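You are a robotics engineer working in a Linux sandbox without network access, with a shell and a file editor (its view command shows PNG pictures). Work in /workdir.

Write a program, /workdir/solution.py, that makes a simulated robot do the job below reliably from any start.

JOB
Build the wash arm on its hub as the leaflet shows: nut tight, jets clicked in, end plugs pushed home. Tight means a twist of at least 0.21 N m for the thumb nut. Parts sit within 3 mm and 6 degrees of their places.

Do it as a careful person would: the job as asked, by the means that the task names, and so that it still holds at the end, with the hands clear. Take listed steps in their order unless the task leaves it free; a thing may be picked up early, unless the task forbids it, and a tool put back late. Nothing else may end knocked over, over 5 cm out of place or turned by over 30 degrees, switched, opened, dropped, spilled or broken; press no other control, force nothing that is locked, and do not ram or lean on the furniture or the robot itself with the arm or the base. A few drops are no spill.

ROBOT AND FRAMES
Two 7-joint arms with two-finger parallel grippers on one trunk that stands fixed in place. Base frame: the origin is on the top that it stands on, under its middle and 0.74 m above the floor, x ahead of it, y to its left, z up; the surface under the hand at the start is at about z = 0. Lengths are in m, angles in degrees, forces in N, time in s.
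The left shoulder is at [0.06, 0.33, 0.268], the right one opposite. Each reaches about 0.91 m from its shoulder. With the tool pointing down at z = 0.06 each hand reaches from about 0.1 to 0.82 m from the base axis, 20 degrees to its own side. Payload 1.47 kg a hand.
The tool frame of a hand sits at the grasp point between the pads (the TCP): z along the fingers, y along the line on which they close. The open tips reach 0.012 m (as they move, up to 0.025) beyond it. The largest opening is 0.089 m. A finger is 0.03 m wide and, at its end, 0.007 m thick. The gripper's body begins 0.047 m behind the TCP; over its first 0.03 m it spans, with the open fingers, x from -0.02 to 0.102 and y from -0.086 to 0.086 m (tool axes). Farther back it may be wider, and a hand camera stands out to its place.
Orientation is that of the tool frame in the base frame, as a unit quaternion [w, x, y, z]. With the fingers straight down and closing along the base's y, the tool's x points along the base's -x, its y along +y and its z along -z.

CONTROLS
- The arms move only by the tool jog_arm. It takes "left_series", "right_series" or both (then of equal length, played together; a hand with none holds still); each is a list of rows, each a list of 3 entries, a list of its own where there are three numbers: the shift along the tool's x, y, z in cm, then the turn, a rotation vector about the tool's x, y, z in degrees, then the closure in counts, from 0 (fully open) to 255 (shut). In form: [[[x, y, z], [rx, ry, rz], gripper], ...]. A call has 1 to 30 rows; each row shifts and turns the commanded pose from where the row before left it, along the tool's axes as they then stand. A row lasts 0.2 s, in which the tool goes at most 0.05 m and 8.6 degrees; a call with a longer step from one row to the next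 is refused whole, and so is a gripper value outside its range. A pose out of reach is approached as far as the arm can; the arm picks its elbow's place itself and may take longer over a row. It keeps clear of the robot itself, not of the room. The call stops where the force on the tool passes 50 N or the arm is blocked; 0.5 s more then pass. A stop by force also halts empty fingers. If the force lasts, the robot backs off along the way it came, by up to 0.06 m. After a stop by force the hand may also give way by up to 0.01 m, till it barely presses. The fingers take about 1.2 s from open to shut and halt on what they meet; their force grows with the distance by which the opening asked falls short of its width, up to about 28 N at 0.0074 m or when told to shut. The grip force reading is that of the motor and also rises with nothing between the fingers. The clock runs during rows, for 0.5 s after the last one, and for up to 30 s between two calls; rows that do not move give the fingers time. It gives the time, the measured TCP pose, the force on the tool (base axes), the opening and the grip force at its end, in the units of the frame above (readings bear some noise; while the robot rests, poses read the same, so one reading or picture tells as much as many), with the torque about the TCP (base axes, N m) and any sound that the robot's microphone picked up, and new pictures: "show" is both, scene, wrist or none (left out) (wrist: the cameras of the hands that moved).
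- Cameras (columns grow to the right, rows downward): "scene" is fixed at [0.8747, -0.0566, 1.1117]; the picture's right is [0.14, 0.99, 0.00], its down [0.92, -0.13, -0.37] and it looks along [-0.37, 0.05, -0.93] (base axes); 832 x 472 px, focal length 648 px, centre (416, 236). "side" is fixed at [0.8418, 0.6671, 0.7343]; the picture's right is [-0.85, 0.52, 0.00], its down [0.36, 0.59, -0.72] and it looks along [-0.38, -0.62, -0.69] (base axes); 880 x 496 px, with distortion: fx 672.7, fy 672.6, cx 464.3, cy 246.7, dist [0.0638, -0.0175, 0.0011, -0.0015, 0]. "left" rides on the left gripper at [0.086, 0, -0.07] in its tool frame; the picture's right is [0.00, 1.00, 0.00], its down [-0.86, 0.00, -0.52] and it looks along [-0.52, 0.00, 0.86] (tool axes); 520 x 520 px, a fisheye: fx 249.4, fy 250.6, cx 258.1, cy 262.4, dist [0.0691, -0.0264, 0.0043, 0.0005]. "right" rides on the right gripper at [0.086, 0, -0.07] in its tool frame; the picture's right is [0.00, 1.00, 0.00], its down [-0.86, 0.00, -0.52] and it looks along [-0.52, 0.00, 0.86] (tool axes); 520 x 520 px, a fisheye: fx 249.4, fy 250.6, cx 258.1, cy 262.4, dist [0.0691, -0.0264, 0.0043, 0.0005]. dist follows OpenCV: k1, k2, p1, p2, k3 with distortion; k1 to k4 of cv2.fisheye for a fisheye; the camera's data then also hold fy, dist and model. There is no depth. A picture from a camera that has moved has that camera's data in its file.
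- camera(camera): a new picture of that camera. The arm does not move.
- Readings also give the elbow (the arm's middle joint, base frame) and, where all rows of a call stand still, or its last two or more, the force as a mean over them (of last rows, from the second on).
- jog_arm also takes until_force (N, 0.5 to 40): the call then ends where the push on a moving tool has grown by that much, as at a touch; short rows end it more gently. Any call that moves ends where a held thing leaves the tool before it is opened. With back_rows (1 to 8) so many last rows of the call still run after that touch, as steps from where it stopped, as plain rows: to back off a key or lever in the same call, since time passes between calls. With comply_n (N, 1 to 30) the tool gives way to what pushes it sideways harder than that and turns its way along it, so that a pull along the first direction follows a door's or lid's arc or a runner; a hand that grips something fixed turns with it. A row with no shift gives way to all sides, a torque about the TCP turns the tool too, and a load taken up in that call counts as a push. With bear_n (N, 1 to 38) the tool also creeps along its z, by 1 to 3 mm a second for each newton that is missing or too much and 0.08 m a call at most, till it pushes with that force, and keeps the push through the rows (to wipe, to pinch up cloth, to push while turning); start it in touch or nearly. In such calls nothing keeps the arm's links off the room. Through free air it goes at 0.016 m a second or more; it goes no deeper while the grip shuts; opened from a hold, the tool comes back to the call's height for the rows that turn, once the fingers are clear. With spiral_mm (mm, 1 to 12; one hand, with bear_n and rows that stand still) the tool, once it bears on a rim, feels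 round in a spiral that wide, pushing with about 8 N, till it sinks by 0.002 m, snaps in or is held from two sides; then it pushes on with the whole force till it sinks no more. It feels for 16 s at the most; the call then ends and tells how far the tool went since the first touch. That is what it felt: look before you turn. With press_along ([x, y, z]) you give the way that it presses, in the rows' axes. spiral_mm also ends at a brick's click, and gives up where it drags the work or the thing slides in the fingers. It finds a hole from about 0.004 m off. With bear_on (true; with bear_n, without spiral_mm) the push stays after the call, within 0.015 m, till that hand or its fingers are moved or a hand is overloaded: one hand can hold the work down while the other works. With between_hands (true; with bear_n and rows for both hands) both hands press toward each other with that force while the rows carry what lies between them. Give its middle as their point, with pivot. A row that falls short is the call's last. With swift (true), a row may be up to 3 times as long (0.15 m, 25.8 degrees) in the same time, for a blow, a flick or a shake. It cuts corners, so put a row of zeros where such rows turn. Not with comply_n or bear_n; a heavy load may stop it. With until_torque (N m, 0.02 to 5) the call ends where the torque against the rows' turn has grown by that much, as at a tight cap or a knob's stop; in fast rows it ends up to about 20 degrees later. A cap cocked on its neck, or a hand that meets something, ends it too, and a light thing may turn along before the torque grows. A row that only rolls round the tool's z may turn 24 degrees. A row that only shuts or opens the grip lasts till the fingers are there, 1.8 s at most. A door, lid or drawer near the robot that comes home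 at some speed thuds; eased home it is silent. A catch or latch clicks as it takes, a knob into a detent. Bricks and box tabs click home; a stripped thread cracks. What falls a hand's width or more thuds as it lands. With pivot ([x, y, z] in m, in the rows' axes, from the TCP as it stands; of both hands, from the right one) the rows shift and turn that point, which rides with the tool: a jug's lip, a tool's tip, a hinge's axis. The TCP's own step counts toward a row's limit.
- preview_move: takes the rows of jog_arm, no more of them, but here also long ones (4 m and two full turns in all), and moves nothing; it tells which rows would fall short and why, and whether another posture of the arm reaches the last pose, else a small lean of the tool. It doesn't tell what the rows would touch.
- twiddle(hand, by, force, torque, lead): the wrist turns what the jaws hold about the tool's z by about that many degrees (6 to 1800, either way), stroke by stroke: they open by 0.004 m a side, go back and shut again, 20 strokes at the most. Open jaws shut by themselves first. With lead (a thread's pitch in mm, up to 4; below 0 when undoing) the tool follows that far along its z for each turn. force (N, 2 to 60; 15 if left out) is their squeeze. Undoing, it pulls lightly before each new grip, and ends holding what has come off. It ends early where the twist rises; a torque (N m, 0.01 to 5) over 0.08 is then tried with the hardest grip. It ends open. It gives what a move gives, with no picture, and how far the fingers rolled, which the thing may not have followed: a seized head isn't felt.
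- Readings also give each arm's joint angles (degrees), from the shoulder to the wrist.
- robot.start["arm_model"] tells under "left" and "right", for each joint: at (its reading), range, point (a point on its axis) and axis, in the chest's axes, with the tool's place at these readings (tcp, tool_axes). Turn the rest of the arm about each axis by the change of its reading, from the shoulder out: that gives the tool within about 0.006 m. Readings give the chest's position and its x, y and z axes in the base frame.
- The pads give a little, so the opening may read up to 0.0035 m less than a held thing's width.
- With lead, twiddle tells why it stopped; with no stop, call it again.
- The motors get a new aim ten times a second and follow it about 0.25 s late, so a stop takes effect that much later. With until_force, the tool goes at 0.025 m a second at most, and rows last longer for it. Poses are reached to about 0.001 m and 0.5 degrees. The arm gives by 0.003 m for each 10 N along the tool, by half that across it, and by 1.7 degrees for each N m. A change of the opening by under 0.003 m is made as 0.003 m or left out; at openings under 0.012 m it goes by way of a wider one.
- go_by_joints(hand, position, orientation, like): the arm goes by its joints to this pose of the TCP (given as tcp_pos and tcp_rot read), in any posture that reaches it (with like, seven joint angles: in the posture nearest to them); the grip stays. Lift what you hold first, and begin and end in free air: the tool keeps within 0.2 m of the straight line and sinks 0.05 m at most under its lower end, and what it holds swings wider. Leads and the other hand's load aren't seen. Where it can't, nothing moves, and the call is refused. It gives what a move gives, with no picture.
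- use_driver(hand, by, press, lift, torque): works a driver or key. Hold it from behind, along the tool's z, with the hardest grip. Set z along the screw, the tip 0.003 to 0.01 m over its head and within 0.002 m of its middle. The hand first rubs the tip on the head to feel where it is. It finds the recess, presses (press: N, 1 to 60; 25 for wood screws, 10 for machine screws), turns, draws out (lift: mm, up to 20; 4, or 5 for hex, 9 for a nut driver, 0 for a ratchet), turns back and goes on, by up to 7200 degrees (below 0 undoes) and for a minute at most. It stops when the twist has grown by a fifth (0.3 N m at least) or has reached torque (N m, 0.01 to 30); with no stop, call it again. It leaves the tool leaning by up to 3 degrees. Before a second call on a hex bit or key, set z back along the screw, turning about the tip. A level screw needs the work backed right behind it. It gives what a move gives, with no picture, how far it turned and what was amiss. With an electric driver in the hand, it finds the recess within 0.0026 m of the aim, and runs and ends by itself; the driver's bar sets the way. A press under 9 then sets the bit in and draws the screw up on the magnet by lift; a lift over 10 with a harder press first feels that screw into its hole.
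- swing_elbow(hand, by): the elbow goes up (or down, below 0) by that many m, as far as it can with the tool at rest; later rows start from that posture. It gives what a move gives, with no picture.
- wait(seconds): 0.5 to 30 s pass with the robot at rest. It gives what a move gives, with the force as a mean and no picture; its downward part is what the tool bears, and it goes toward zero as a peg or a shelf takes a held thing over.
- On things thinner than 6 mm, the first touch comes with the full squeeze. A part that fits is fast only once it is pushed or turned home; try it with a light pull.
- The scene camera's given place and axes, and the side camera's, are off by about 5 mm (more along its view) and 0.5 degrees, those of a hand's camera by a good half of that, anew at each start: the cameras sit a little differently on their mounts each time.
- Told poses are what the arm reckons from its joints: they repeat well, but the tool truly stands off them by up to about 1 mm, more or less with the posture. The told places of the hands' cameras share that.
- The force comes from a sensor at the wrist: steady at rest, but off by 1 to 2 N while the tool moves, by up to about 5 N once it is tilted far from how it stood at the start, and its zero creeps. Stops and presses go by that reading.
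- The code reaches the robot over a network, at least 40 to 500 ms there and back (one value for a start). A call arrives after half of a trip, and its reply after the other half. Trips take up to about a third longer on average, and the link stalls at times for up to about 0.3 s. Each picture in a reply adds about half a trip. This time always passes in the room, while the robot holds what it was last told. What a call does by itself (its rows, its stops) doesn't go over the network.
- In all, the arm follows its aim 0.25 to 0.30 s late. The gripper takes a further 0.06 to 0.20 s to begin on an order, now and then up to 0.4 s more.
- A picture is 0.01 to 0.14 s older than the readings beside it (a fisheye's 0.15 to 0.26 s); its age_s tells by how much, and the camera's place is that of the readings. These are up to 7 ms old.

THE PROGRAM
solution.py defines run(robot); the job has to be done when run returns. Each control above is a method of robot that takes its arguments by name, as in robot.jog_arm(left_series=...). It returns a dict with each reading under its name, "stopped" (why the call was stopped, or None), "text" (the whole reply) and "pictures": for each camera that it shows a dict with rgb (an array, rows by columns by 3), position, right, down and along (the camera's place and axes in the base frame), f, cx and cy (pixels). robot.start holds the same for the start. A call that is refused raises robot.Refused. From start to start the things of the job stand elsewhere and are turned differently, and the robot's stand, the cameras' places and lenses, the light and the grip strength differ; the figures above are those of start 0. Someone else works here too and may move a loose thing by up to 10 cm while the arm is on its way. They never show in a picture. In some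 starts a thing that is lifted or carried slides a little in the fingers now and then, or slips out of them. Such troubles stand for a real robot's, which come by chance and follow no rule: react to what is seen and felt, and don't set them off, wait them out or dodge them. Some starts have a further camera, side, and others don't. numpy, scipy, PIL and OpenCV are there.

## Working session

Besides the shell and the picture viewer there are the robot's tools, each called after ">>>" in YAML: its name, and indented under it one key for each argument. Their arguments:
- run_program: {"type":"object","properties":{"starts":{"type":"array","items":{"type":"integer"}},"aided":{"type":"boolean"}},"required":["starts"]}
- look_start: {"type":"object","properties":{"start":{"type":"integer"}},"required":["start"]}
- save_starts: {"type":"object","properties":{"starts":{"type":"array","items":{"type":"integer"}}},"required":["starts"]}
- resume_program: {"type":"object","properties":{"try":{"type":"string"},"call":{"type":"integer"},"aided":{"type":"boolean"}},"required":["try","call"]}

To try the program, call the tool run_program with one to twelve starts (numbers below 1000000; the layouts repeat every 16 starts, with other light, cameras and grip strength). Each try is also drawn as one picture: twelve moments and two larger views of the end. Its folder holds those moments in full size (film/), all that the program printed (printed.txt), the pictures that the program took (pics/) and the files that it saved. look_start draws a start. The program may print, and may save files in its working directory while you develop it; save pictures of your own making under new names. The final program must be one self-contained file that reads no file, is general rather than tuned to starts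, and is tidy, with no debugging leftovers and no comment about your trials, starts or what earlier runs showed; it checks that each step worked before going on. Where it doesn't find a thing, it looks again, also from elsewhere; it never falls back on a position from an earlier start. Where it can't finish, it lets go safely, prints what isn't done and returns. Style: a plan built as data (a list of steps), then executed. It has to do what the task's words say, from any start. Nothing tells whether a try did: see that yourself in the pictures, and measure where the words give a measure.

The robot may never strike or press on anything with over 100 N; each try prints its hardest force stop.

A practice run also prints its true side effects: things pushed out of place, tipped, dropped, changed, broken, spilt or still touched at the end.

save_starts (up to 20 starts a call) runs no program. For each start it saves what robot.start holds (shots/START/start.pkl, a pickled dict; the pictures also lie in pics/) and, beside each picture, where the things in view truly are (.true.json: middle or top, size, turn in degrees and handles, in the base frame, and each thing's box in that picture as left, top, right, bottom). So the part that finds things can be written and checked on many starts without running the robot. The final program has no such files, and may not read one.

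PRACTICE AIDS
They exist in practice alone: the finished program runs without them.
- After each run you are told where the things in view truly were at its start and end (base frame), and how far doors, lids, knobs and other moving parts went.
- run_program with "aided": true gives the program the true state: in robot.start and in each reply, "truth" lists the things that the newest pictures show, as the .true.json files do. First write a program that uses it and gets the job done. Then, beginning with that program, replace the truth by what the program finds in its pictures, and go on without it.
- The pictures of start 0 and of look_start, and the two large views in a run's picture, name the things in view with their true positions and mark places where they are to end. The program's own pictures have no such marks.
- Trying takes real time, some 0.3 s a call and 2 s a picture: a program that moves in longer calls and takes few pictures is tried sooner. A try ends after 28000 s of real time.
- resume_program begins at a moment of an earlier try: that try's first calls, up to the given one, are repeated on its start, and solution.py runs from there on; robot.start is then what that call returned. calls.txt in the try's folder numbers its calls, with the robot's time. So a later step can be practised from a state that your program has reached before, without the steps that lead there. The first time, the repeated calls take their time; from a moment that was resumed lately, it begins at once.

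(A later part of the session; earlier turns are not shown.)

```bash
cd /workdir && wc -l src/*.py dev/*.py && cat dev/log.py && cat dev/build.sh dev/ed.py dev/lg.sh
```

```text
16:50 planner dry run OK on all tested layouts (fixed slant sign); Group/work() rotor fit; insert(); Lost
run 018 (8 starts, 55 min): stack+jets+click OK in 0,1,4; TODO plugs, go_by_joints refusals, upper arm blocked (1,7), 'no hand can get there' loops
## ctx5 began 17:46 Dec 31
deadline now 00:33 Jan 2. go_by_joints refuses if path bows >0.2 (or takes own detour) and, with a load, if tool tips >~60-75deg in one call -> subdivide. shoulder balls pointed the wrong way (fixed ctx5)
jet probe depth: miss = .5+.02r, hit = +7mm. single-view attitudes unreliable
   123 src/10_geometry.py
   178 src/20_shapes.py
   187 src/30_camera.py
   240 src/40_finding.py
    87 src/50_kinematics.py
   163 src/60_hand.py
    94 src/70_bench.py
   380 src/75_planning.py
   299 src/80_looking.py
   267 src/85_skills.py
    65 src/90_plan.py
    56 dev/base0.py
    57 dev/cam0.py
    82 dev/data.py
    25 dev/e1.py
    37 dev/e2.py
    32 dev/e3.py
    36 dev/e4.py
    18 dev/e5.py
    23 dev/e6.py
    33 dev/e7.py
    10 dev/ed.py
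    70 dev/log.py
    10 dev/mont.py
    21 dev/t_arm.py
    21 dev/t_att.py
    13 dev/t_big.py
    31 dev/t_dims.py
    26 dev/t_dims2.py
    23 dev/t_hub.py
    27 dev/t_jet.py
    17 dev/t_log.py
    54 dev/t_plan.py
    33 dev/t_reach.py
    24 dev/t_search.py
     9 dev/t_survey.py
    22 dev/t_tour.py
     3 dev/unpk.py
    21 dev/x1.py
    16 dev/x2.py
    30 dev/x3.py
    15 dev/x4.py
    16 dev/x5.py
     8 dev/xlib.py
  3002 total


# ======== development logging (not part of the final program)
import time as _t, pickle as _p, traceback as _tb
np.set_printoptions(precision=1, suppress=True, linewidth=200)
_K={'wash arm hub':'hub','wash arm':'arm','bearing ring':'ring','brass spacer':'spacer','thumb nut':'nut','red jet':'red jet','blue jet':'blue jet','end plug':'plug','green drying board':'board','yellow drying board':'rest','white serving board':'tray','wash arm leaflet':'leaflet'}
class _G: truth=[]; clock=0; calls=0; looks=[]; bench=None; f=open('log.txt','w'); t0=_t.time(); states={}; stop_after=None; limit=1e9
class _Stop(Exception): pass
def L(*a): print(f'[{_G.calls} {_G.clock:.0f}s c{_t.process_time():.0f} r{_t.time()-_G.t0:.0f}]',*a,file=_G.f,flush=True)
def _err(th):
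    T=[t for t in _G.truth if _K.get(t['name'])==th.kind]
    s=f'{th.kind} {th.place/MM} t{tilt(th.pose):.0f} h{heading(th.pose[:3,0 if th.kind not in SMALL_PARTS else 2]):.1f} s{th.score:.2f}'
    if not T: return s
    t=min(T,key=lambda t:length(np.array(t['centre'])-th.place)); e=(th.place-t['centre'])/MM
    return s+f' ERR{e[:2] if th.kind in TOPS else e} (t{t["tilt"]} y{t["yaw"]})'
def _th(t): return t and (t.kind,t.pose.copy(),t.score)
def _state(b): return dict(hub=_th(b.hub),things=[_th(t) for t in b.things],short={s.name:v for s,v in b.short.items()},mounts=[h.mount for h in b.hands],closures=[h.closure for h in b.hands],last_seen=dict(b.last_seen))
def _wrap(name,before=None,after=None,owner=None):
    f=getattr(owner,name) if owner else globals()[name]
    def g(*a,**k):
        if before: before(*a,**k)
        r=f(*a,**k)
        if after: after(r,*a,**k)
        return r
    setattr(owner,name,g) if owner else globals().__setitem__(name,g)
class _Robot:
    def __init__(s,r): s._r=r; s.start=r.start; s.Refused=r.Refused
    def __getattr__(s,n):
        def f(**k):
            if _t.time()-_G.t0>_G.limit: raise _Stop()
            _G.calls+=1; r=getattr(s._r,n)(**k); _G.clock=r.get('clock',_G.clock)
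            if r.get('truth') and r.get('pictures'): _G.truth=r['truth']
            x=' | '.join(l[:110] for l in r['text'].split('\n') if l.startswith(('heard','stopped','fingers')) )
            if r['stopped'] or x: L('    *',n,str(r['stopped'])[:70],x if not x.startswith('stopped') else '')
            return r
        return f
def _looked(v,h,target):
    d={k:x for k,x in h.picture.items() if k!='rgb'}
    _G.looks.append(dict(call=_G.calls,side=h.side,pic=d,sum=int(np.asarray(h.picture['rgb']).sum()),pose=v.pose,tool=v.pose@inverse(h.mount),opening=h.opening,load=_th(h.load),truth=_G.truth,state=_state(_G.bench)))
_wrap('look',after=_looked,owner=Hand)
_wrap('__init__',after=lambda r,b,robot:setattr(_G,'bench',b),owner=Bench)
_wrap('feel',after=lambda r,h,t,f:L(f'   feel {f} short {r/MM:.1f} F{h.force}'),owner=Hand)
_wrap('calibrate_mount',after=lambda r,p:L('  mount',(origin(r[0])-origin(NOMINAL_MOUNT))/MM,f'{r[1]:.2f}'))
_wrap('survey',after=lambda r,b:[L('  ',_err(t)) for t in [b.hub]+b.things])
_wrap('start_on',before=lambda b,r:L(f'  route {r.hand.side} {origin(r.tool)/MM} z{r.tool[:3,2]} cam{heading(r.tool[:3,0]):.0f} w{r.width/MM:.0f} o{r.opening/MM:.0f} cost{r.cost:.1f} q{np.degrees(r.posture).round().astype(int)}'))
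_wrap('sight_part',after=lambda r,b,p,v:L('   part',_err(p)))
_wrap('place_hub',after=lambda r,b,f:L('   hub',_err(f)))
_wrap('sight_load',after=lambda r,h:L(f'   load {h.load.place/MM} ax{100*h.load.pose[:3,2]}',_err(carried(h.pose,h.load)[0])))
_wrap('take',after=lambda h,*a:L(f'   took w{h.opening/MM:.1f} (plan {h.taking_route.width/MM:.1f}) load {h.load.place/MM} ax{100*h.load.pose[:3,2]}'))
_wrap('next_try',after=lambda i,o,m:L(f'   try {len(m)} {o[i]/MM}'))
_wrap('step_together',after=lambda r,hs,t:L('    push',*[f'{origin(h.pose)/MM} F{h.force}' for h in hs]))
_wrap('press',after=lambda r,*a:L('   pressed',r))
def _sits(r,b,seat,v): L('   sits',seat.name,r,_err(_G.rated))
_wrap('rated',after=lambda r,*a:setattr(_G,'rated',r))
_wrap('sits_in',after=_sits)
for _n in('regrip','swing_until','seek','lay_down','let_go'): _wrap(_n,before=(lambda n:lambda *a:L('  >',n))(_n))
def _step(b,step,*a):
    if _G.stop_after and _G.stop_after in step.name: raise _Stop()
    L('STEP',step.name); _G.states[_G.calls]=(step.name,_state(b))
_wrap('carry_out',before=_step)
_init=Setback.__init__
def _sb(s,m): _init(s,m); L('SETBACK',m,'<',' < '.join(f.name for f in _tb.extract_stack()[-2:-12:-1] if f.name!='g'))
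Setback.__init__=_sb
_run=run
def run(robot):
    try: _run(_Robot(robot))
    except _Stop: pass
    except Exception: L(_tb.format_exc()); print(_tb.format_exc()[-600:])
    L('END'); print(f'calls {_G.calls} clock {_G.clock:.0f} cpu {_t.process_time():.0f} real {_t.time()-_G.t0:.0f}')
    _p.dump(dict(looks=_G.looks,states=_G.states),open('looks.pkl','wb'))
#!/bin/sh
cd /workdir; cat src/[0-9]*.py $@ > solution.py
import glob
def sub(n,a,b,all=False):
    f=glob.glob(f'/workdir/src/{n}_*.py')[0] if isinstance(n,int) else n
    s=open(f).read(); assert a in s,(f,a); assert all or s.count(a)==1,('many',f,a); open(f,'w').write(s.replace(a,b))
def redef(n,name,text):
    """replace a top-level def/class"""
    import re
    f=glob.glob(f'/workdir/src/{n}_*.py')[0]; s=open(f).read()
    m=re.search(r'^(def|class) '+name+r'\b.*?\n\n\n',s,re.S|re.M); assert m,name
    open(f,'w').write(s[:m.start()]+(text.strip('\n')+'\n\n\n' if text.strip() else '')+s[m.end():])
#!/bin/sh
# lg.sh RUN_startS [grep pattern]  -> compact log
sed -E 's/^\[([0-9]+) ([0-9]+)s c[0-9]+ r[0-9]+\]/\1/; s/ +/ /g; s/\[ /[/g; s/ \]/]/g; s/ < carry_out.*//; s/\* jog_arm stopped in row.*changed by as.*/*touch/' /workdir/runs/$1/log.txt | grep -E "${2:-.}" | cut -c1-170
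```

```bash
cd /workdir && cat src/80_looking.py
```

```text
# ---------------------------------------------------------------- getting about

def drawn_back(hand):
    """Where a hand gets to when it is drawn straight back to the start of its route."""
    back = unit(hand.route.back)
    return moved(hand.aim, max(0, (origin(hand.route.hover) - origin(hand.aim)) @ back) * back)


def leave(hand):
    """Draws a hand back along its route and lifts it to travelling height."""
    clear = drawn_back(hand) if hand.route else hand.aim
    hand.route = None
    rise = rise_needed(clear, hand.opening, hand.load)
    poses = between(hand.aim, clear, 0.012, 8) * int(apart(hand.aim, clear)[0] > MM)
    poses += between(clear, moved(clear, rise * Z), 0.025, 8) * int(rise > 3 * MM)
    if poses:
        hand.jog(poses)


def go(bench, hand, posture):
    leave(hand)
    if np.abs(posture - hand.posture).max() > 0.1:
        for waypoint in plan_joint_path(bench, hand, posture):
            hand.go_by_joints(waypoint)


def park(bench):
    for hand in bench.hands:
        go(bench, hand, PARKED)


def start_on(bench, route):
    """Brings a hand to the lookout of a route; the other hand makes way unless it is at work."""
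    hand, other = route.hand, bench.other(route.hand)
    if not other.route:
        go(bench, other, PARKED)
    leave(hand)
    if not hand.load:
        hand.open_to(route.opening)
    go(bench, hand, route.posture)
    hand.route = route
    return hand


def approach(bench, plan, refresh):
    """Brings a hand to the hover pose of a planned route, looking and planning anew on the way."""
    def planned():
        route = plan()
        if not route:
            raise Setback("no hand can get there")
        return route

    route = planned()
    for _ in range(4):
        hand, views = start_on(bench, route), []
        for stage in ("lookout", "hover"):
            views.append(hand.look(getattr(route, stage)))
            refresh(hand, views)
            route = planned()
            if not route.resembles(hand.route):
                break
            hand.route = route
        else:
            if not hand.load:
                hand.open_to(route.opening)
            hand.move(route.hover)
            if any(apart(hand.pose, route.hover) > (3 * MM, 2)):
                raise Setback("the arm fell short of its pose")
            return hand
        leave(hand)
    raise Setback("things do not stay where they were seen")


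# ---------------------------------------------------------------- keeping track of things

# The height of each large thing's origin, and the middles of the strips of the table where it may stand.
LARGE_THINGS = {"leaflet": (0.136, (0.2,)), "tray": (0, (0.25,)), "board": (0, (0.35, 0.6)), "rest": (0, (0.35, 0.6)),
                "hub": (0, (0.35, 0.6)), "arm": (0.025, (0.35, 0.6))}
GOOD_FIT, LEAST_FIT = 0.5, 0.3
FAINTNESS = 0.22  # What a ground of its own colour may take from the score of a part.


def look_round(hand):
    """Views from high over the table, with the camera on three sides; they also calibrate its mount."""
    yaw = -22 * np.sign(hand.linkage.shoulder[1])
    place = level(hand.linkage.shoulder) + 0.38 * toward(yaw) + 0.38 * Z
    hand.open_to(FULL_OPENING)
    views, pictures = [], []
    for roll in (-60, 0, 60):
        postures = hand.linkage.postures(downward(place, yaw + roll))
        hand.go_by_joints(postures[hand.linkage.strain(postures).argmin()])
        views.append(hand.look(hand.aim))
        pictures.append(hand.picture)
    mount = calibrate_mount(pictures)[0]
    for view in views:
        view.pose = view.pose @ inverse(hand.mount) @ mount
    hand.mount = mount
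    hand.go_by_joints(PARKED)
    return views


def get_ready(bench):
    for hand in sorted(bench.hands, key=lambda hand: hand.pose[1, 3] * hand.linkage.shoulder[1]):
        if hand.pose[2, 3] < 0.34:
            hand.move(moved(hand.aim, (0.34 - hand.pose[2, 3]) * Z))
        look_round(hand)


def search_table(kind, views):
    """The best match for a large thing anywhere on the table."""
    height, strips = LARGE_THINGS[kind]
    matches = []
    for y, x in product(sorted(np.arange(-0.875, 0.7, 0.25), key=abs), strips):
        matches.append(search(kind, np.array((x, y, height)), 0.13, views))
        if is_sure(matches[-1], 0.45):
            break
    return best(matches)


def find_large_things(bench):
    """Finds the large things with one camera after another, beginning with another one each time."""
    def fixed_view(camera):
        return [View(bench.hands[0].call("camera", bench.hands[0].aim, camera=camera)["pictures"][camera])]

    park(bench)
    sources = [(fixed_view, "scene")] + [(look_round, hand) for hand in reversed(bench.hands)]
    sources += [(fixed_view, "side")] * ("side" in bench.robot.start["pictures"])
    first = bench.surveys % 3 == 2
    kinds = [kind for kind in LARGE_THINGS if kind != "arm" or ARM not in bench.short]
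    found = {kind: Thing(kind, np.eye(4)) for kind in kinds}
    for take_views, source in sources[first:] + sources[:first]:
        views = take_views(source)
        for kind in kinds:
            if not is_sure(found[kind]):
                found[kind] = best([found[kind], search_table(kind, views)])
        if all(map(is_sure, found.values())):
            break
    unseen = [kind for kind in kinds if not is_sure(found[kind]) and kind in ("hub", "arm", "board")]
    if unseen:
        raise Setback("no camera shows the " + " or the ".join(unseen))
    hub = found.pop("hub")
    bench.hub = hub.at(frame(bench.hub.pose if bench.hub else np.eye(4), hub.place))
    bench.things = list(found.values())


def views_of(bench, place, height=0.11):
    """Two views of a place on the table from a hand over it; none if it is out of reach."""
    tools = [downward(level(place) - 0.03 * toward(yaw) + height * Z, yaw) for yaw in range(0, 360, 45)]
    ways = [free_way(bench.obstacles(), tool, 0.03 * Z, FULL_OPENING - 14 * MM) for tool in tools]
    route = cheapest(reach(bench, hand, ways) for hand in bench.hands)
    if not route:
        return []
    hand = start_on(bench, route)
    views = [hand.look(route.lookout), hand.look(route.hover)]
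    leave(hand)
    return views


def hide_work(bench, views):
    for view in views:
        view.mask(hull for part in bench.assembly()[1:] for hull in part.hulls())


def add_parts(bench, centre, half_size, views, margin=0.0):
    hide_work(bench, views)
    if views:
        bench.things += find_parts(bench.missing(), centre, half_size, views, bench.things + [bench.hub], margin)


def refit_board(bench, views):
    board = bench.known("board")[0]
    found = fit(board, views, LEVEL_SLACK, reaches=WIDE_REACHES)
    if found.score > GOOD_FIT:
        board.pose = found.pose


def survey(bench):
    """Finds anew all that lies on the table."""
    find_large_things(bench)
    bench.surveys += 1
    if bench.missing():
        board = bench.known("board")[0]
        views = [view for x in (-0.06, 0.06) for view in views_of(bench, apply(board.pose, x * X))]
        board.pose = search("board", board.place, 0.1, views).pose
        refit_board(bench, views)
        add_parts(bench, board.place, 0.24, views)


def seek(bench, kind):
    """Looks for a part farther and farther from where one was last seen, and for a fainter and fainter one."""
    if kind == "arm":
        raise Lost("the wash arm has to be found again")
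    board = bench.known("board")[0]
    near = bench.last_seen.get(kind, board.place)
    across = sorted((board.place[1], bench.hub.place[1]))
    places = [np.array((x, y, 0)) for x in (0.3, 0.45, 0.6) for y in np.arange(across[0] - 0.3, across[1] + 0.3, 0.18)]
    places = [near] + sorted(places, key=lambda place: length(place - near))
    for margin, place in [*product((0, -FAINTNESS / 2), places[:4]), *product((0, -FAINTNESS), places)]:
        add_parts(bench, place, 0.15, views_of(bench, place, 0.13), margin)
        if bench.known(kind):
            return bench.known(kind)
    raise Setback(f"no {kind} is to be seen")


def find_again(bench, part, views):
    """A small part as the views show it, also if it has been moved some way; else None.

    One view alone tells little of how a part is turned, so it is only asked whether the part is still there.
    """
    found = rated(part, charts_of(part, 5 * MM, views), SHIFT_SLACK, bench.supports())
    if len(views) > 1 or not is_sure(found):
        found = search(part.kind, part.place, 0.012, views, bench.supports())
    if not is_sure(found):
        known = [thing for thing in bench.things if thing is not part] + bench.assembly()
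        found = best([found] + find_parts({part.kind: 1}, part.place, 0.13, views, known))
    return found if is_sure(found, -FAINTNESS) else None


def find_arm_again(arm, views):
    guesses = [arm, search("arm", arm.place, 0.11, views)]
    found = best(fit(guess, views, [5 * MM, 5 * MM, MM] + [0.05] * 3, reaches=WIDE_REACHES) for guess in guesses)
    return found if found.score > LEAST_FIT else None


def sight_part(bench, part, views):
    """Updates where a loose part lies, and the board beside it."""
    bench.last_seen[part.kind] = part.place
    hide_work(bench, views)
    refit_board(bench, views)
    found = find_arm_again(part, views) if part.kind == "arm" else find_again(bench, part, views)
    if not found:
        bench.things.remove(part)
        raise Setback(f"the {part.kind} is not where it was")
    part.pose, part.score = found.pose, found.score


def sight_hub(bench, views):
    """Updates the hub's place and the turn of the wash arm on it; a first view also shows if they were moved far."""
    work = bench.work()
    places, poses = [work.place], [work.pose]
    if len(views) == 1:
        places += [search("hub", work.place + (x, y, 0), 0.06, views).place for x, y in product((-0.055, 0.055), repeat=2)]
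        poses += [search("arm", bench.seated(ARM).place, 0.11, views).pose] if ARM in bench.short else []
    fits = [fit(work.at(frame(pose, place)), views, LEVEL_SLACK, reaches=WIDE_REACHES) for pose, place in product(poses, places)]
    fits[0].score += 0.03
    if best(fits).score < LEAST_FIT:
        raise Lost("the hub is not where it was")
    place_hub(bench, best(fits))


def place_hub(bench, found):
    yaw = heading(bench.hub.pose[:3, 0])
    swing = wrap(heading(found.pose[:3, 0]) - yaw, 180) * (found.kind != "hub")
    bench.hub = bench.hub.at(flat(level(found.place), yaw + swing))


def sight_seat(bench, seat, view):
    """Sharpens the hub's place by the edges near the mouth of a seat."""
    mouth = apply(bench.hub.pose @ seat.pose, (seat.mouth + SHAPES[seat.kind].points[:, 2].min()) * Z)
    place_hub(bench, fit(bench.work(), [view], LEVEL_SLACK, focus=mouth))


def sight_load(hand, felt=False):
    """Updates how the held part sits in the fingers.

    One camera cannot tell its distance, so it is taken to have moved either across its axis or,
    unless its end has just been felt, along it.
    """
    view, load = View(hand.picture, hand.mount), hand.load
    fingers = gripper(np.eye(4), hand.opening)[:1]
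    turns = [FIXED, 0.02, 0.03 if load.kind == "arm" else FIXED]
    along = X if abs(load.pose[0, 2]) > 0.7 else Z
    fits = []
    for way, distances, doubt in ((X + Z - along, (0, -3, 3), 0.0), (along, () if felt else (-6, -3, 3, 6), 0.04)):
        for distance, lean in product(distances, (0, -10, 10)):
            guess = load.at(turned(moved(load.pose, distance * MM * way), Y, lean))
            fits.append(fit(guess, [view], [*(2 * MM * way + 0.1 * MM * Y + FIXED), *turns], fingers))
            step = hand.pose[:3, :3] @ (fits[-1].place - load.place)
            fits[-1].score -= doubt + 30 * length(step) + 25 * min(step[2], 0) + 0.006 * apart(fits[-1].pose, load.pose)[1]
    hand.load = best(fits)


def sits_in(bench, seat, views):
    part = bench.seated(seat)
    fits = [rated(part, charts_of(part, 5 * MM, [view]), [MM, MM, 0.3 * MM] + [0.01] * 3, bench.assembly(seat)) for view in views]
    return any(found.score > 0.7 * LEAST_SCORE[part.kind] and apart(found.pose, part.pose)[0] < 3.5 * MM for found in fits)


def confirm(bench, seat, views):
    """Makes sure that a part sits in its seat, with a second look if the first leaves a doubt."""
    if not sits_in(bench, seat, views):
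        views = views_of(bench, bench.seated(seat).place, 0.13)
        sight_hub(bench, views)
        if not sits_in(bench, seat, views):
            bench.last_seen[seat.kind] = bench.seated(seat).place
            del bench.short[seat]
            raise Setback(f"the {seat.name} does not sit in its place")
```

```bash
cd /workdir && cat src/85_skills.py src/90_plan.py src/70_bench.py
```

```text
# ---------------------------------------------------------------- handling the parts

NUT_TORQUE, NUT_LEAD = 0.3, 1.25


def take(bench, part, plan):
    """Picks a loose part up by the route that plan gives, and gives the hand."""
    hand = approach(bench, plan, lambda hand, views: sight_part(bench, part, views))
    route = hand.taking_route = hand.route
    if hand.feel(route.tool, 4) > 2.5 * MM:
        raise Setback(f"the fingers met something on their way to the {part.kind}")
    hand.open_to(0)
    if hand.opening < 5 * MM:
        raise Setback(f"the fingers missed the {part.kind}")
    held = inverse(hand.pose) @ tidied(part)
    bench.things.remove(part)
    hand.load = part.at(moved(held, -held[1, 3] * Y))
    leave(hand)
    return hand


def release(hand):
    """Lets go, draws back, and gives the views from there and from the route's lookout."""
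    lookout = hand.route.lookout
    hand.open_to(max(hand.route.opening, hand.opening + 4 * MM))
    close = hand.look(drawn_back(hand))
    leave(hand)
    return [close, hand.look(lookout)]


def lay_down(bench, route):
    if not route:
        raise Setback("there is no room to lay the part down")
    hand = start_on(bench, route)
    hand.move(route.hover)
    hand.feel(moved(route.tool, -3 * MM * Z), 3)
    part = carried(hand.pose, hand.load)[0]
    bench.last_seen[part.kind] = part.place
    bench.things.append(part)
    sight_part(bench, part, release(hand))


def regrip(bench, part):
    """Lays an awkward part on a free spot: more handily if it can be held squarely, else as it comes."""
    def plan_pinch():
        return plan_transfer(bench, part, rough_grips(bench, part),
                             lambda hand, load: plan_setting_aside(bench, hand, load, part.place))

    if plan_regrip(bench, part):
        hand = take(bench, part, lambda: plan_regrip(bench, part))
        lay_down(bench, plan_laying(bench, hand, hand.load, part))
    else:
        hand = take(bench, part, plan_pinch)
        lay_down(bench, plan_setting_aside(bench, hand, hand.load, part.place))


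def swing_until(bench, feasible):
    """Turns the wash arm on its hub by the least angle that makes something feasible; False if none does."""
    if ARM not in bench.short:
        return False
    works = lru_cache(None)(lambda degrees: bool(feasible(bench.swung(degrees))))
    for margin, degrees in product((10, 0), sorted(range(-170, 171, 10), key=abs)[1:]):
        if all(works(degrees + error) for error in (0, -margin, margin)) and plan_swing(bench, degrees):
            hand = approach(bench, lambda: plan_swing(bench, degrees), lambda hand, views: sight_hub(bench, views))
            if hand.feel(hand.route.tool, 4) > 3 * MM:
                raise Setback("the fingers met something on their way to the boss")
            hand.open_to(0)
            hand.move(turned(hand.aim, Z, degrees))
            bench.hub = bench.swung(degrees).hub
            hand.open_to(hand.route.opening)
            leave(hand)
            return True
    return False


def covers(bench, part):
    return overhang(bench.seated(ARM), [part]) > 0.25


def fetch(bench, seat):
    """Takes a part for the seat so that it can be seated, and gives the hand."""
    seen_closely = []
    for _ in range(7):
        parts = sorted(bench.known(seat.kind) or seek(bench, seat.kind), key=lambda part: -tilt(tidied(part)))
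        handy = [part for part in parts if lies_handily(bench, part)]
        for part in handy:
            if plan_fetch(bench, part, seat):
                hand = take(bench, part, lambda: plan_fetch(bench, part, seat))
                if abs(hand.opening - hand.taking_route.width) > 4 * MM:
                    raise Setback(f"the {part.kind} sits askew in the fingers")
                hand.load.pose = pointed(hand.load.pose, unit(hand.load.pose[:3, 2] * (1, 0, 1)))
                return hand
        if parts[0] not in seen_closely:
            seen_closely.append(parts[0])
            sight_part(bench, parts[0], views_of(bench, parts[0].place, 0.07))
        elif handy:
            if not swing_until(bench, lambda swung: plan_fetch(swung, handy[0], seat)):
                regrip(bench, handy[0])
        elif not (covers(bench, parts[0]) and swing_until(bench, lambda swung: not covers(swung, parts[0]))):
            regrip(bench, parts[0])
    raise Setback(f"the {seat.kind} cannot be taken the right way")


def next_try(offsets, misses):
    """Of the offsets from where the mouth was seen, the index of the likeliest one after these misses."""
    chances = np.exp(-length(offsets) / (1.0 * MM))
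    for miss in misses:
        chances *= 1 - 0.98 * np.exp(-(length(offsets - miss) / (0.9 * MM)) ** 2)
    return chances.argmax()


def insert(bench, hand, seat):
    """Slips the held part into its seat as far as it goes lightly, and gives how far it stays short of home.

    Where it meets the rim, it is lifted and tried close by. At a shallow seat the first try is
    on the rim on purpose, so that sinking in can be told from the play of the parts.
    """
    def probe(reach, force):
        hand.feel(moved(entry, -(rim + reach) * outward), force)
        return (seen - origin(hand.pose)) @ outward - rim

    level_push = seat in PLUG_SEATS
    sink = 5 * MM if level_push else seat.mouth - seat.loose
    play = 0.5 * MM + 0.02 * abs(seat.pose[0, 3])
    misses, seen, touch = [], np.zeros(3), None
    for _ in range(18):
        held = hand.pose @ hand.load.pose
        goal = min(seat_poses(bench, seat), key=lambda pose: apart(pose, held)[1])
        entry, outward = goal @ shift(z=seat.mouth - seat.loose) @ inverse(hand.load.pose), goal[:3, 2]
        misses, seen = misses * int(length(np.cross(origin(entry) - seen, outward)) < 1.5 * MM), origin(entry)
        offsets = hand.snapped(seen + grid(4 * MM, 0.5 * MM) @ goal[:3, :3].T) - seen
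        offsets -= np.outer(offsets @ outward, outward)
        on_purpose, rim = (seat.rim, 0.0) if touch is None else (False, (seen - touch) @ outward)
        misses.append(bench.hub.pose[:3, :3] @ seat.rim if on_purpose else offsets[next_try(offsets, misses)])
        entry = moved(entry, misses[-1])
        hand.move(moved(entry, max(3 * MM, (origin(hand.aim) - seen) @ outward) * outward))
        depth = probe(12 * MM, 3) if on_purpose else probe(5 * MM, 6 if level_push else 8)
        if depth > 2 * MM and not (on_purpose or level_push):
            depth = probe(sink + 6 * MM, 10)
        if depth > sink + 4 * MM:
            raise Lost(f"the {seat.name} meets nothing at its place")
        if depth > max(sink / 2, sink - 6 * MM) and not on_purpose:
            return seat.mouth - depth if level_push else seat.loose
        touch, surprise = origin(hand.pose) if seat.rim else None, rim + depth - play
        sight_seat(bench, seat, hand.look(moved(entry, (5 * MM - min(surprise, 0)) * outward)))
        if MM < abs(surprise) < 10 * MM and not level_push:
            hand.load.pose = moved(hand.load.pose, surprise * hand.load.pose[:3, 2])
        sight_load(hand, felt=True)
    raise Setback(f"the {seat.name} does not go in")


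def seat_part(bench, hand, seat):
    """Brings the held part to its seat and leaves it there; gives the views on drawing back."""
    def refresh(hand, views):
        sight_hub(bench, views)
        sight_seat(bench, seat, views[-1])
        sight_load(hand)
        bench.last_seen[seat.kind] = origin(hand.pose)

    approach(bench, lambda: plan_seating(bench, hand, hand.load, seat, 2 * MM), refresh)
    unloaded = hand.steady_force()
    bench.short[seat] = insert(bench, hand, seat)
    if seat is ARM:
        place_hub(bench, carried(hand.pose, hand.load)[0])
    hand.load = None
    if seat in PLUG_SEATS:
        helper, helper_unloaded = touch_end(bench, opposite(seat), lambda: plan_end_push(bench, bench.other(hand), opposite(seat)))
        inward = -bench.seated(seat).pose[:3, 2]
        _, travel = press([hand, helper], [inward, -inward], [unloaded, helper_unloaded], 0.014)
        bench.short[seat] = max(seat.loose, bench.short[seat] - travel)
        leave(helper)
    views = release(hand)
    sight_hub(bench, views)
    return views


def fit_part(bench, seat):
    """Fetches a part, sets it in its seat and makes sure that it sits there."""
    confirm(bench, seat, [] if seat in bench.short else seat_part(bench, fetch(bench, seat), seat))


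def tighten(bench, seat):
    """Runs the nut down and twists it tight; if it binds before it is down, it is run back for a new start."""
    def refresh(hand, views):
        sight_hub(bench, views)
        sight_seat(bench, seat, views[-1])

    def comes_tight(degrees):
        reply = hand.call("twiddle", may_stop=True, hand=hand.side, by=degrees, force=25, torque=NUT_TORQUE,
                          lead=float(np.copysign(NUT_LEAD, degrees)))
        run_down = np.copysign(reply["fingers rolled"], degrees) / 360 * NUT_LEAD * MM
        bench.short[seat] = np.clip(bench.short[seat] - run_down, 0.1 * MM, seat.loose)
        return "torque asked" in (reply["stopped"] or "")

    hand = approach(bench, lambda: plan_from_above(bench, bench.seated(seat).place - 3 * MM * Z, 0.032, seat), refresh)
    if hand.feel(hand.route.tool, 4) > 3 * MM:
        raise Setback("the fingers met something on their way to the nut")
    tight = any(comes_tight(1080) for _ in range(4))
    if tight and bench.short[seat] > 2.5 * MM:
        comes_tight(-round((seat.loose - bench.short[seat]) / (NUT_LEAD * MM) * 360) - 180)
        raise Setback("the nut binds before it is down")
    confirm(bench, seat, release(hand))
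    if not tight:
        raise Setback("the nut does not come tight")
    bench.short[seat] = 0.0


def click_in(bench, seat):
    """Presses a jet down with the shut fingers, leaning toward the hub so that the hub does not tip."""
    hand = approach(bench, lambda: plan_from_above(bench, bench.seated(seat).place + 13 * MM * Z, 0),
                    lambda hand, views: sight_hub(bench, views))
    unloaded = hand.steady_force()
    if not 2 * MM < hand.feel(moved(hand.route.tool, -8 * MM * Z), 4) < 14 * MM:
        leave(hand)
        confirm(bench, seat, [])
        raise Setback(f"the fingers did not meet the {seat.name}")
    if not press([hand], [unit(1.8 * level(bench.hub.place - bench.seated(seat).place) - Z)], [unloaded], 0.018)[0]:
        raise Setback(f"the {seat.name} gave way without a click")
    bench.short[seat] = 0.0


def touch_end(bench, seat, plan):
    """Sets a hand's shut fingers against an end of the wash arm; gives the hand and its reading in free air."""
    hand = approach(bench, plan, lambda hand, views: sight_hub(bench, views))
    unloaded = hand.steady_force()
    hand.feel(moved(hand.route.tool, -7 * MM * bench.seated(seat).pose[:3, 2]), 2.5)
    return hand, unloaded


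def push_plugs_home(bench, *seats):
    """Squeezes the wash arm lengthwise between both hands, one on each plug."""
    if not plan_both_pushes(bench):
        swing_until(bench, plan_both_pushes)
    first, first_unloaded = touch_end(bench, seats[0], lambda: plan_both_pushes(bench))
    second, second_unloaded = touch_end(bench, seats[1], lambda: plan_end_push(bench, bench.other(first), seats[1]))
    inward = [-bench.seated(seat).pose[:3, 2] for seat in seats]
    if not press([first, second], inward, [first_unloaded, second_unloaded], sum(map(bench.short.get, seats)) + 0.025)[0]:
        inspect(bench)
        raise Setback("the push met no firm stop")
    bench.short.update(dict.fromkeys(seats, 0.0))


def inspect(bench):
    """Looks along the finished wash arm for every part that can be seen on it."""
    for hand in bench.hands:
        leave(hand)
    for side in (0, 1):
        views = views_of(bench, bench.seated(JET_SEATS[2 + side]).place, 0.15)
        sight_hub(bench, views)
        for seat in [NUT] + (JET_SEATS + PLUG_SEATS)[side::2]:
            confirm(bench, seat, views)


def let_go(bench):
    """Frees both hands from whatever they are at, and lays down what they hold."""
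    for hand in bench.hands:
        if hand.route:
            bench.failed_routes.append(hand.route)
            if not hand.load:
                hand.open_to(hand.route.opening)
        leave(hand)
    for hand in bench.hands:
        if hand.load:
            aside = hand.load.kind != "arm" and plan_setting_aside(bench, hand, hand.load, origin(hand.pose))
            lay_down(bench, aside or hand.taking_route)


# ---------------------------------------------------------------- the plan

@dataclass(eq=False)
class Step:
    """One step of the job; it is done while its seats are filled and, if it says so, home."""
    name: str
    action: callable
    seats: tuple = ()
    home: bool = False

    def holds_on(self, bench):
        return all(seat in bench.short and not (self.home and bench.short[seat]) for seat in self.seats)


PLAN = [
    Step("check the hand cameras", get_ready),
    Step("find the hub and the parts", survey),
    *(Step(f"fit the {seat.name}", fit_part, (seat,)) for seat in (RING, ARM, SPACER, NUT)),
    Step("tighten the thumb nut", tighten, (NUT,), home=True),
    *(Step(f"fit the {seat.name}", fit_part, (seat,)) for seat in JET_SEATS),
    *(Step(f"click in the {seat.name}", click_in, (seat,), home=True) for seat in JET_SEATS),
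    *(Step(f"fit the {seat.name}", fit_part, (seat,)) for seat in PLUG_SEATS),
    Step("push both end plugs home", push_plugs_home, tuple(PLUG_SEATS), home=True),
    Step("look the wash arm over", inspect),
    Step("draw the hands clear", park),
]
TRIES_PER_STEP = 8


def attempt(name, action, *arguments):
    """Carries an action out, and gives the setback that it met, if any."""
    try:
        action(*arguments)
    except Setback as setback:
        print(f"Could not {name}: {setback}.")
        return setback
    return None


def carry_out(bench, step, look_first):
    if look_first and bench.hub:
        survey(bench)
    step.action(bench, *step.seats)
    for hand in bench.hands:
        leave(hand)


def run(robot):
    bench, finished, setbacks = Bench(robot), set(), Counter()
    lost = False
    while left := [step for step in PLAN if step not in finished or not step.holds_on(bench)]:
        step = left[0]
        if setbacks[step] == TRIES_PER_STEP:
            attempt("draw the hands clear", park, bench)
            print("Not done:", "; ".join(step.name for step in left[:-1]))
            return
        setback = attempt(step.name, carry_out, bench, step, lost)
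        if setback:
            finished.discard(step)
            setbacks[step] += 1
            all(attempt("let go", let_go, bench) for _ in range(3))
        else:
            finished.add(step)
        lost = isinstance(setback, Lost) or setback and setbacks[step] % 3 == 0
    print("The wash arm is built.")
# ---------------------------------------------------------------- what is where

@dataclass(eq=False)
class Seat:
    """A part's place in the hub's frame, whose x axis runs along the wash arm.

    The part goes in against the z axis of the pose. Counted back from there, it is clear of
    everything at `free`, meets the close fit at `mouth`, and rests at `loose` until forced home.
    A shallow seat has a `rim`: a shift aside by which the part is sure to miss the mouth.
    """
    name: str
    kind: str
    pose: np.ndarray
    free: float
    mouth: float
    loose: float = 0.0
    rim: tuple = None


RING = Seat("bearing ring", "ring", shift(z=0.0345), 0.063, 0.042)
ARM = Seat("wash arm", "arm", shift(z=0.055), 0.054, 0.033)
SPACER = Seat("brass spacer", "spacer", shift(z=0.076), 0.021, 0.021)
NUT = Seat("thumb nut", "nut", shift(z=0.0885), 0.013, 0.013, 0.0075, (0, 0.004, 0))
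SIDES = {"first": 1, "second": -1}
JET_SEATS = [Seat(f"{hole} jet on the {side} side", kind, shift(sign * radius, 0, 0.069), 0.008, 0.008, 0.001, (sign * 0.007, 0, 0))
             for hole, kind, radius in (("inner", "blue jet", 0.048), ("middle", "blue jet", 0.089), ("outer", "red jet", 0.130))
             for side, sign in SIDES.items()]
PLUG_SEATS = [Seat(f"{side} end plug", "plug", shift(sign * 0.164, 0, 0.055) @ turn(Y, sign * 90), 0.027, 0.027, 0.002, (0, 0.004, 0))
              for side, sign in SIDES.items()]
SEATS = [RING, ARM, SPACER, NUT] + JET_SEATS + PLUG_SEATS

PARKED = np.radians([25, -20, 0, 75, -90, 88, 0])
TABLE = Thing("table", np.eye(4))


class Bench:
    """What the robot knows: the hub, the things that lie about, and how far from home each fitted part is."""

    def __init__(self, robot):
        readings = dict(robot.start)
        self.robot = robot
        self.hands = [Hand(robot, readings, side) for side in ("left", "right")]
        self.hub = None
        self.things = []
        self.short = {}
        self.last_seen = {}
        self.failed_routes = []
        self.surveys = 0

    def other(self, hand):
        return self.hands[hand is self.hands[0]]

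    def known(self, *kinds):
        return [thing for thing in self.things if thing.kind in kinds]

    def missing(self):
        """How many parts of each kind are neither fitted nor known to lie somewhere."""
        wanted = Counter(seat.kind for seat in SEATS if seat not in self.short)
        return wanted - Counter(thing.kind for thing in self.things)

    def seated(self, seat):
        return Thing(seat.kind, self.hub.pose @ seat.pose @ shift(z=self.short.get(seat, seat.loose)))

    def assembly(self, without=None):
        return [self.hub] + [self.seated(seat) for seat in self.short if seat is not without] if self.hub else []

    def work(self):
        """The hub with all that is fitted, as one thing: the rotor, once the wash arm is on."""
        parts = [part.at(inverse(self.hub.pose) @ part.pose) for part in self.assembly()]
        return Thing("rotor" if ARM in self.short else "hub", self.hub.pose, shape=Group(parts))

    def supports(self):
        return self.known(*TOPS) + [self.hub]

    def surroundings(self, without=None):
        return [Thing(thing.kind, thing.pose, shape=KEEP_OUT.get(thing.kind)) for thing in self.things if thing is not without]

    def obstacles(self, without=None):
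        """All that a hand must keep off, without the given part or seat."""
        return [TABLE] + self.surroundings(without) + self.assembly(without)

    def robot_parts(self, other, posture):
        """The feet of both arms, and the other hand's arm in the given posture."""
        feet = [level(arm.linkage.shoulder) + height * Z for arm in self.hands for height in (0.05, 0.12, 0.19, 0.26)]
        links = [Thing("link", flat(centre)) for centre in [*feet, *other.linkage.balls(posture[None])[0]]]
        return links + gripper(other.linkage.forward(posture[None])[0][0], other.opening)

    def swung(self, degrees):
        """The bench as it would be with the wash arm turned on its hub."""
        bench = copy(self)
        bench.hub = self.hub.at(self.hub.pose @ turn(Z, degrees))
        return bench
```

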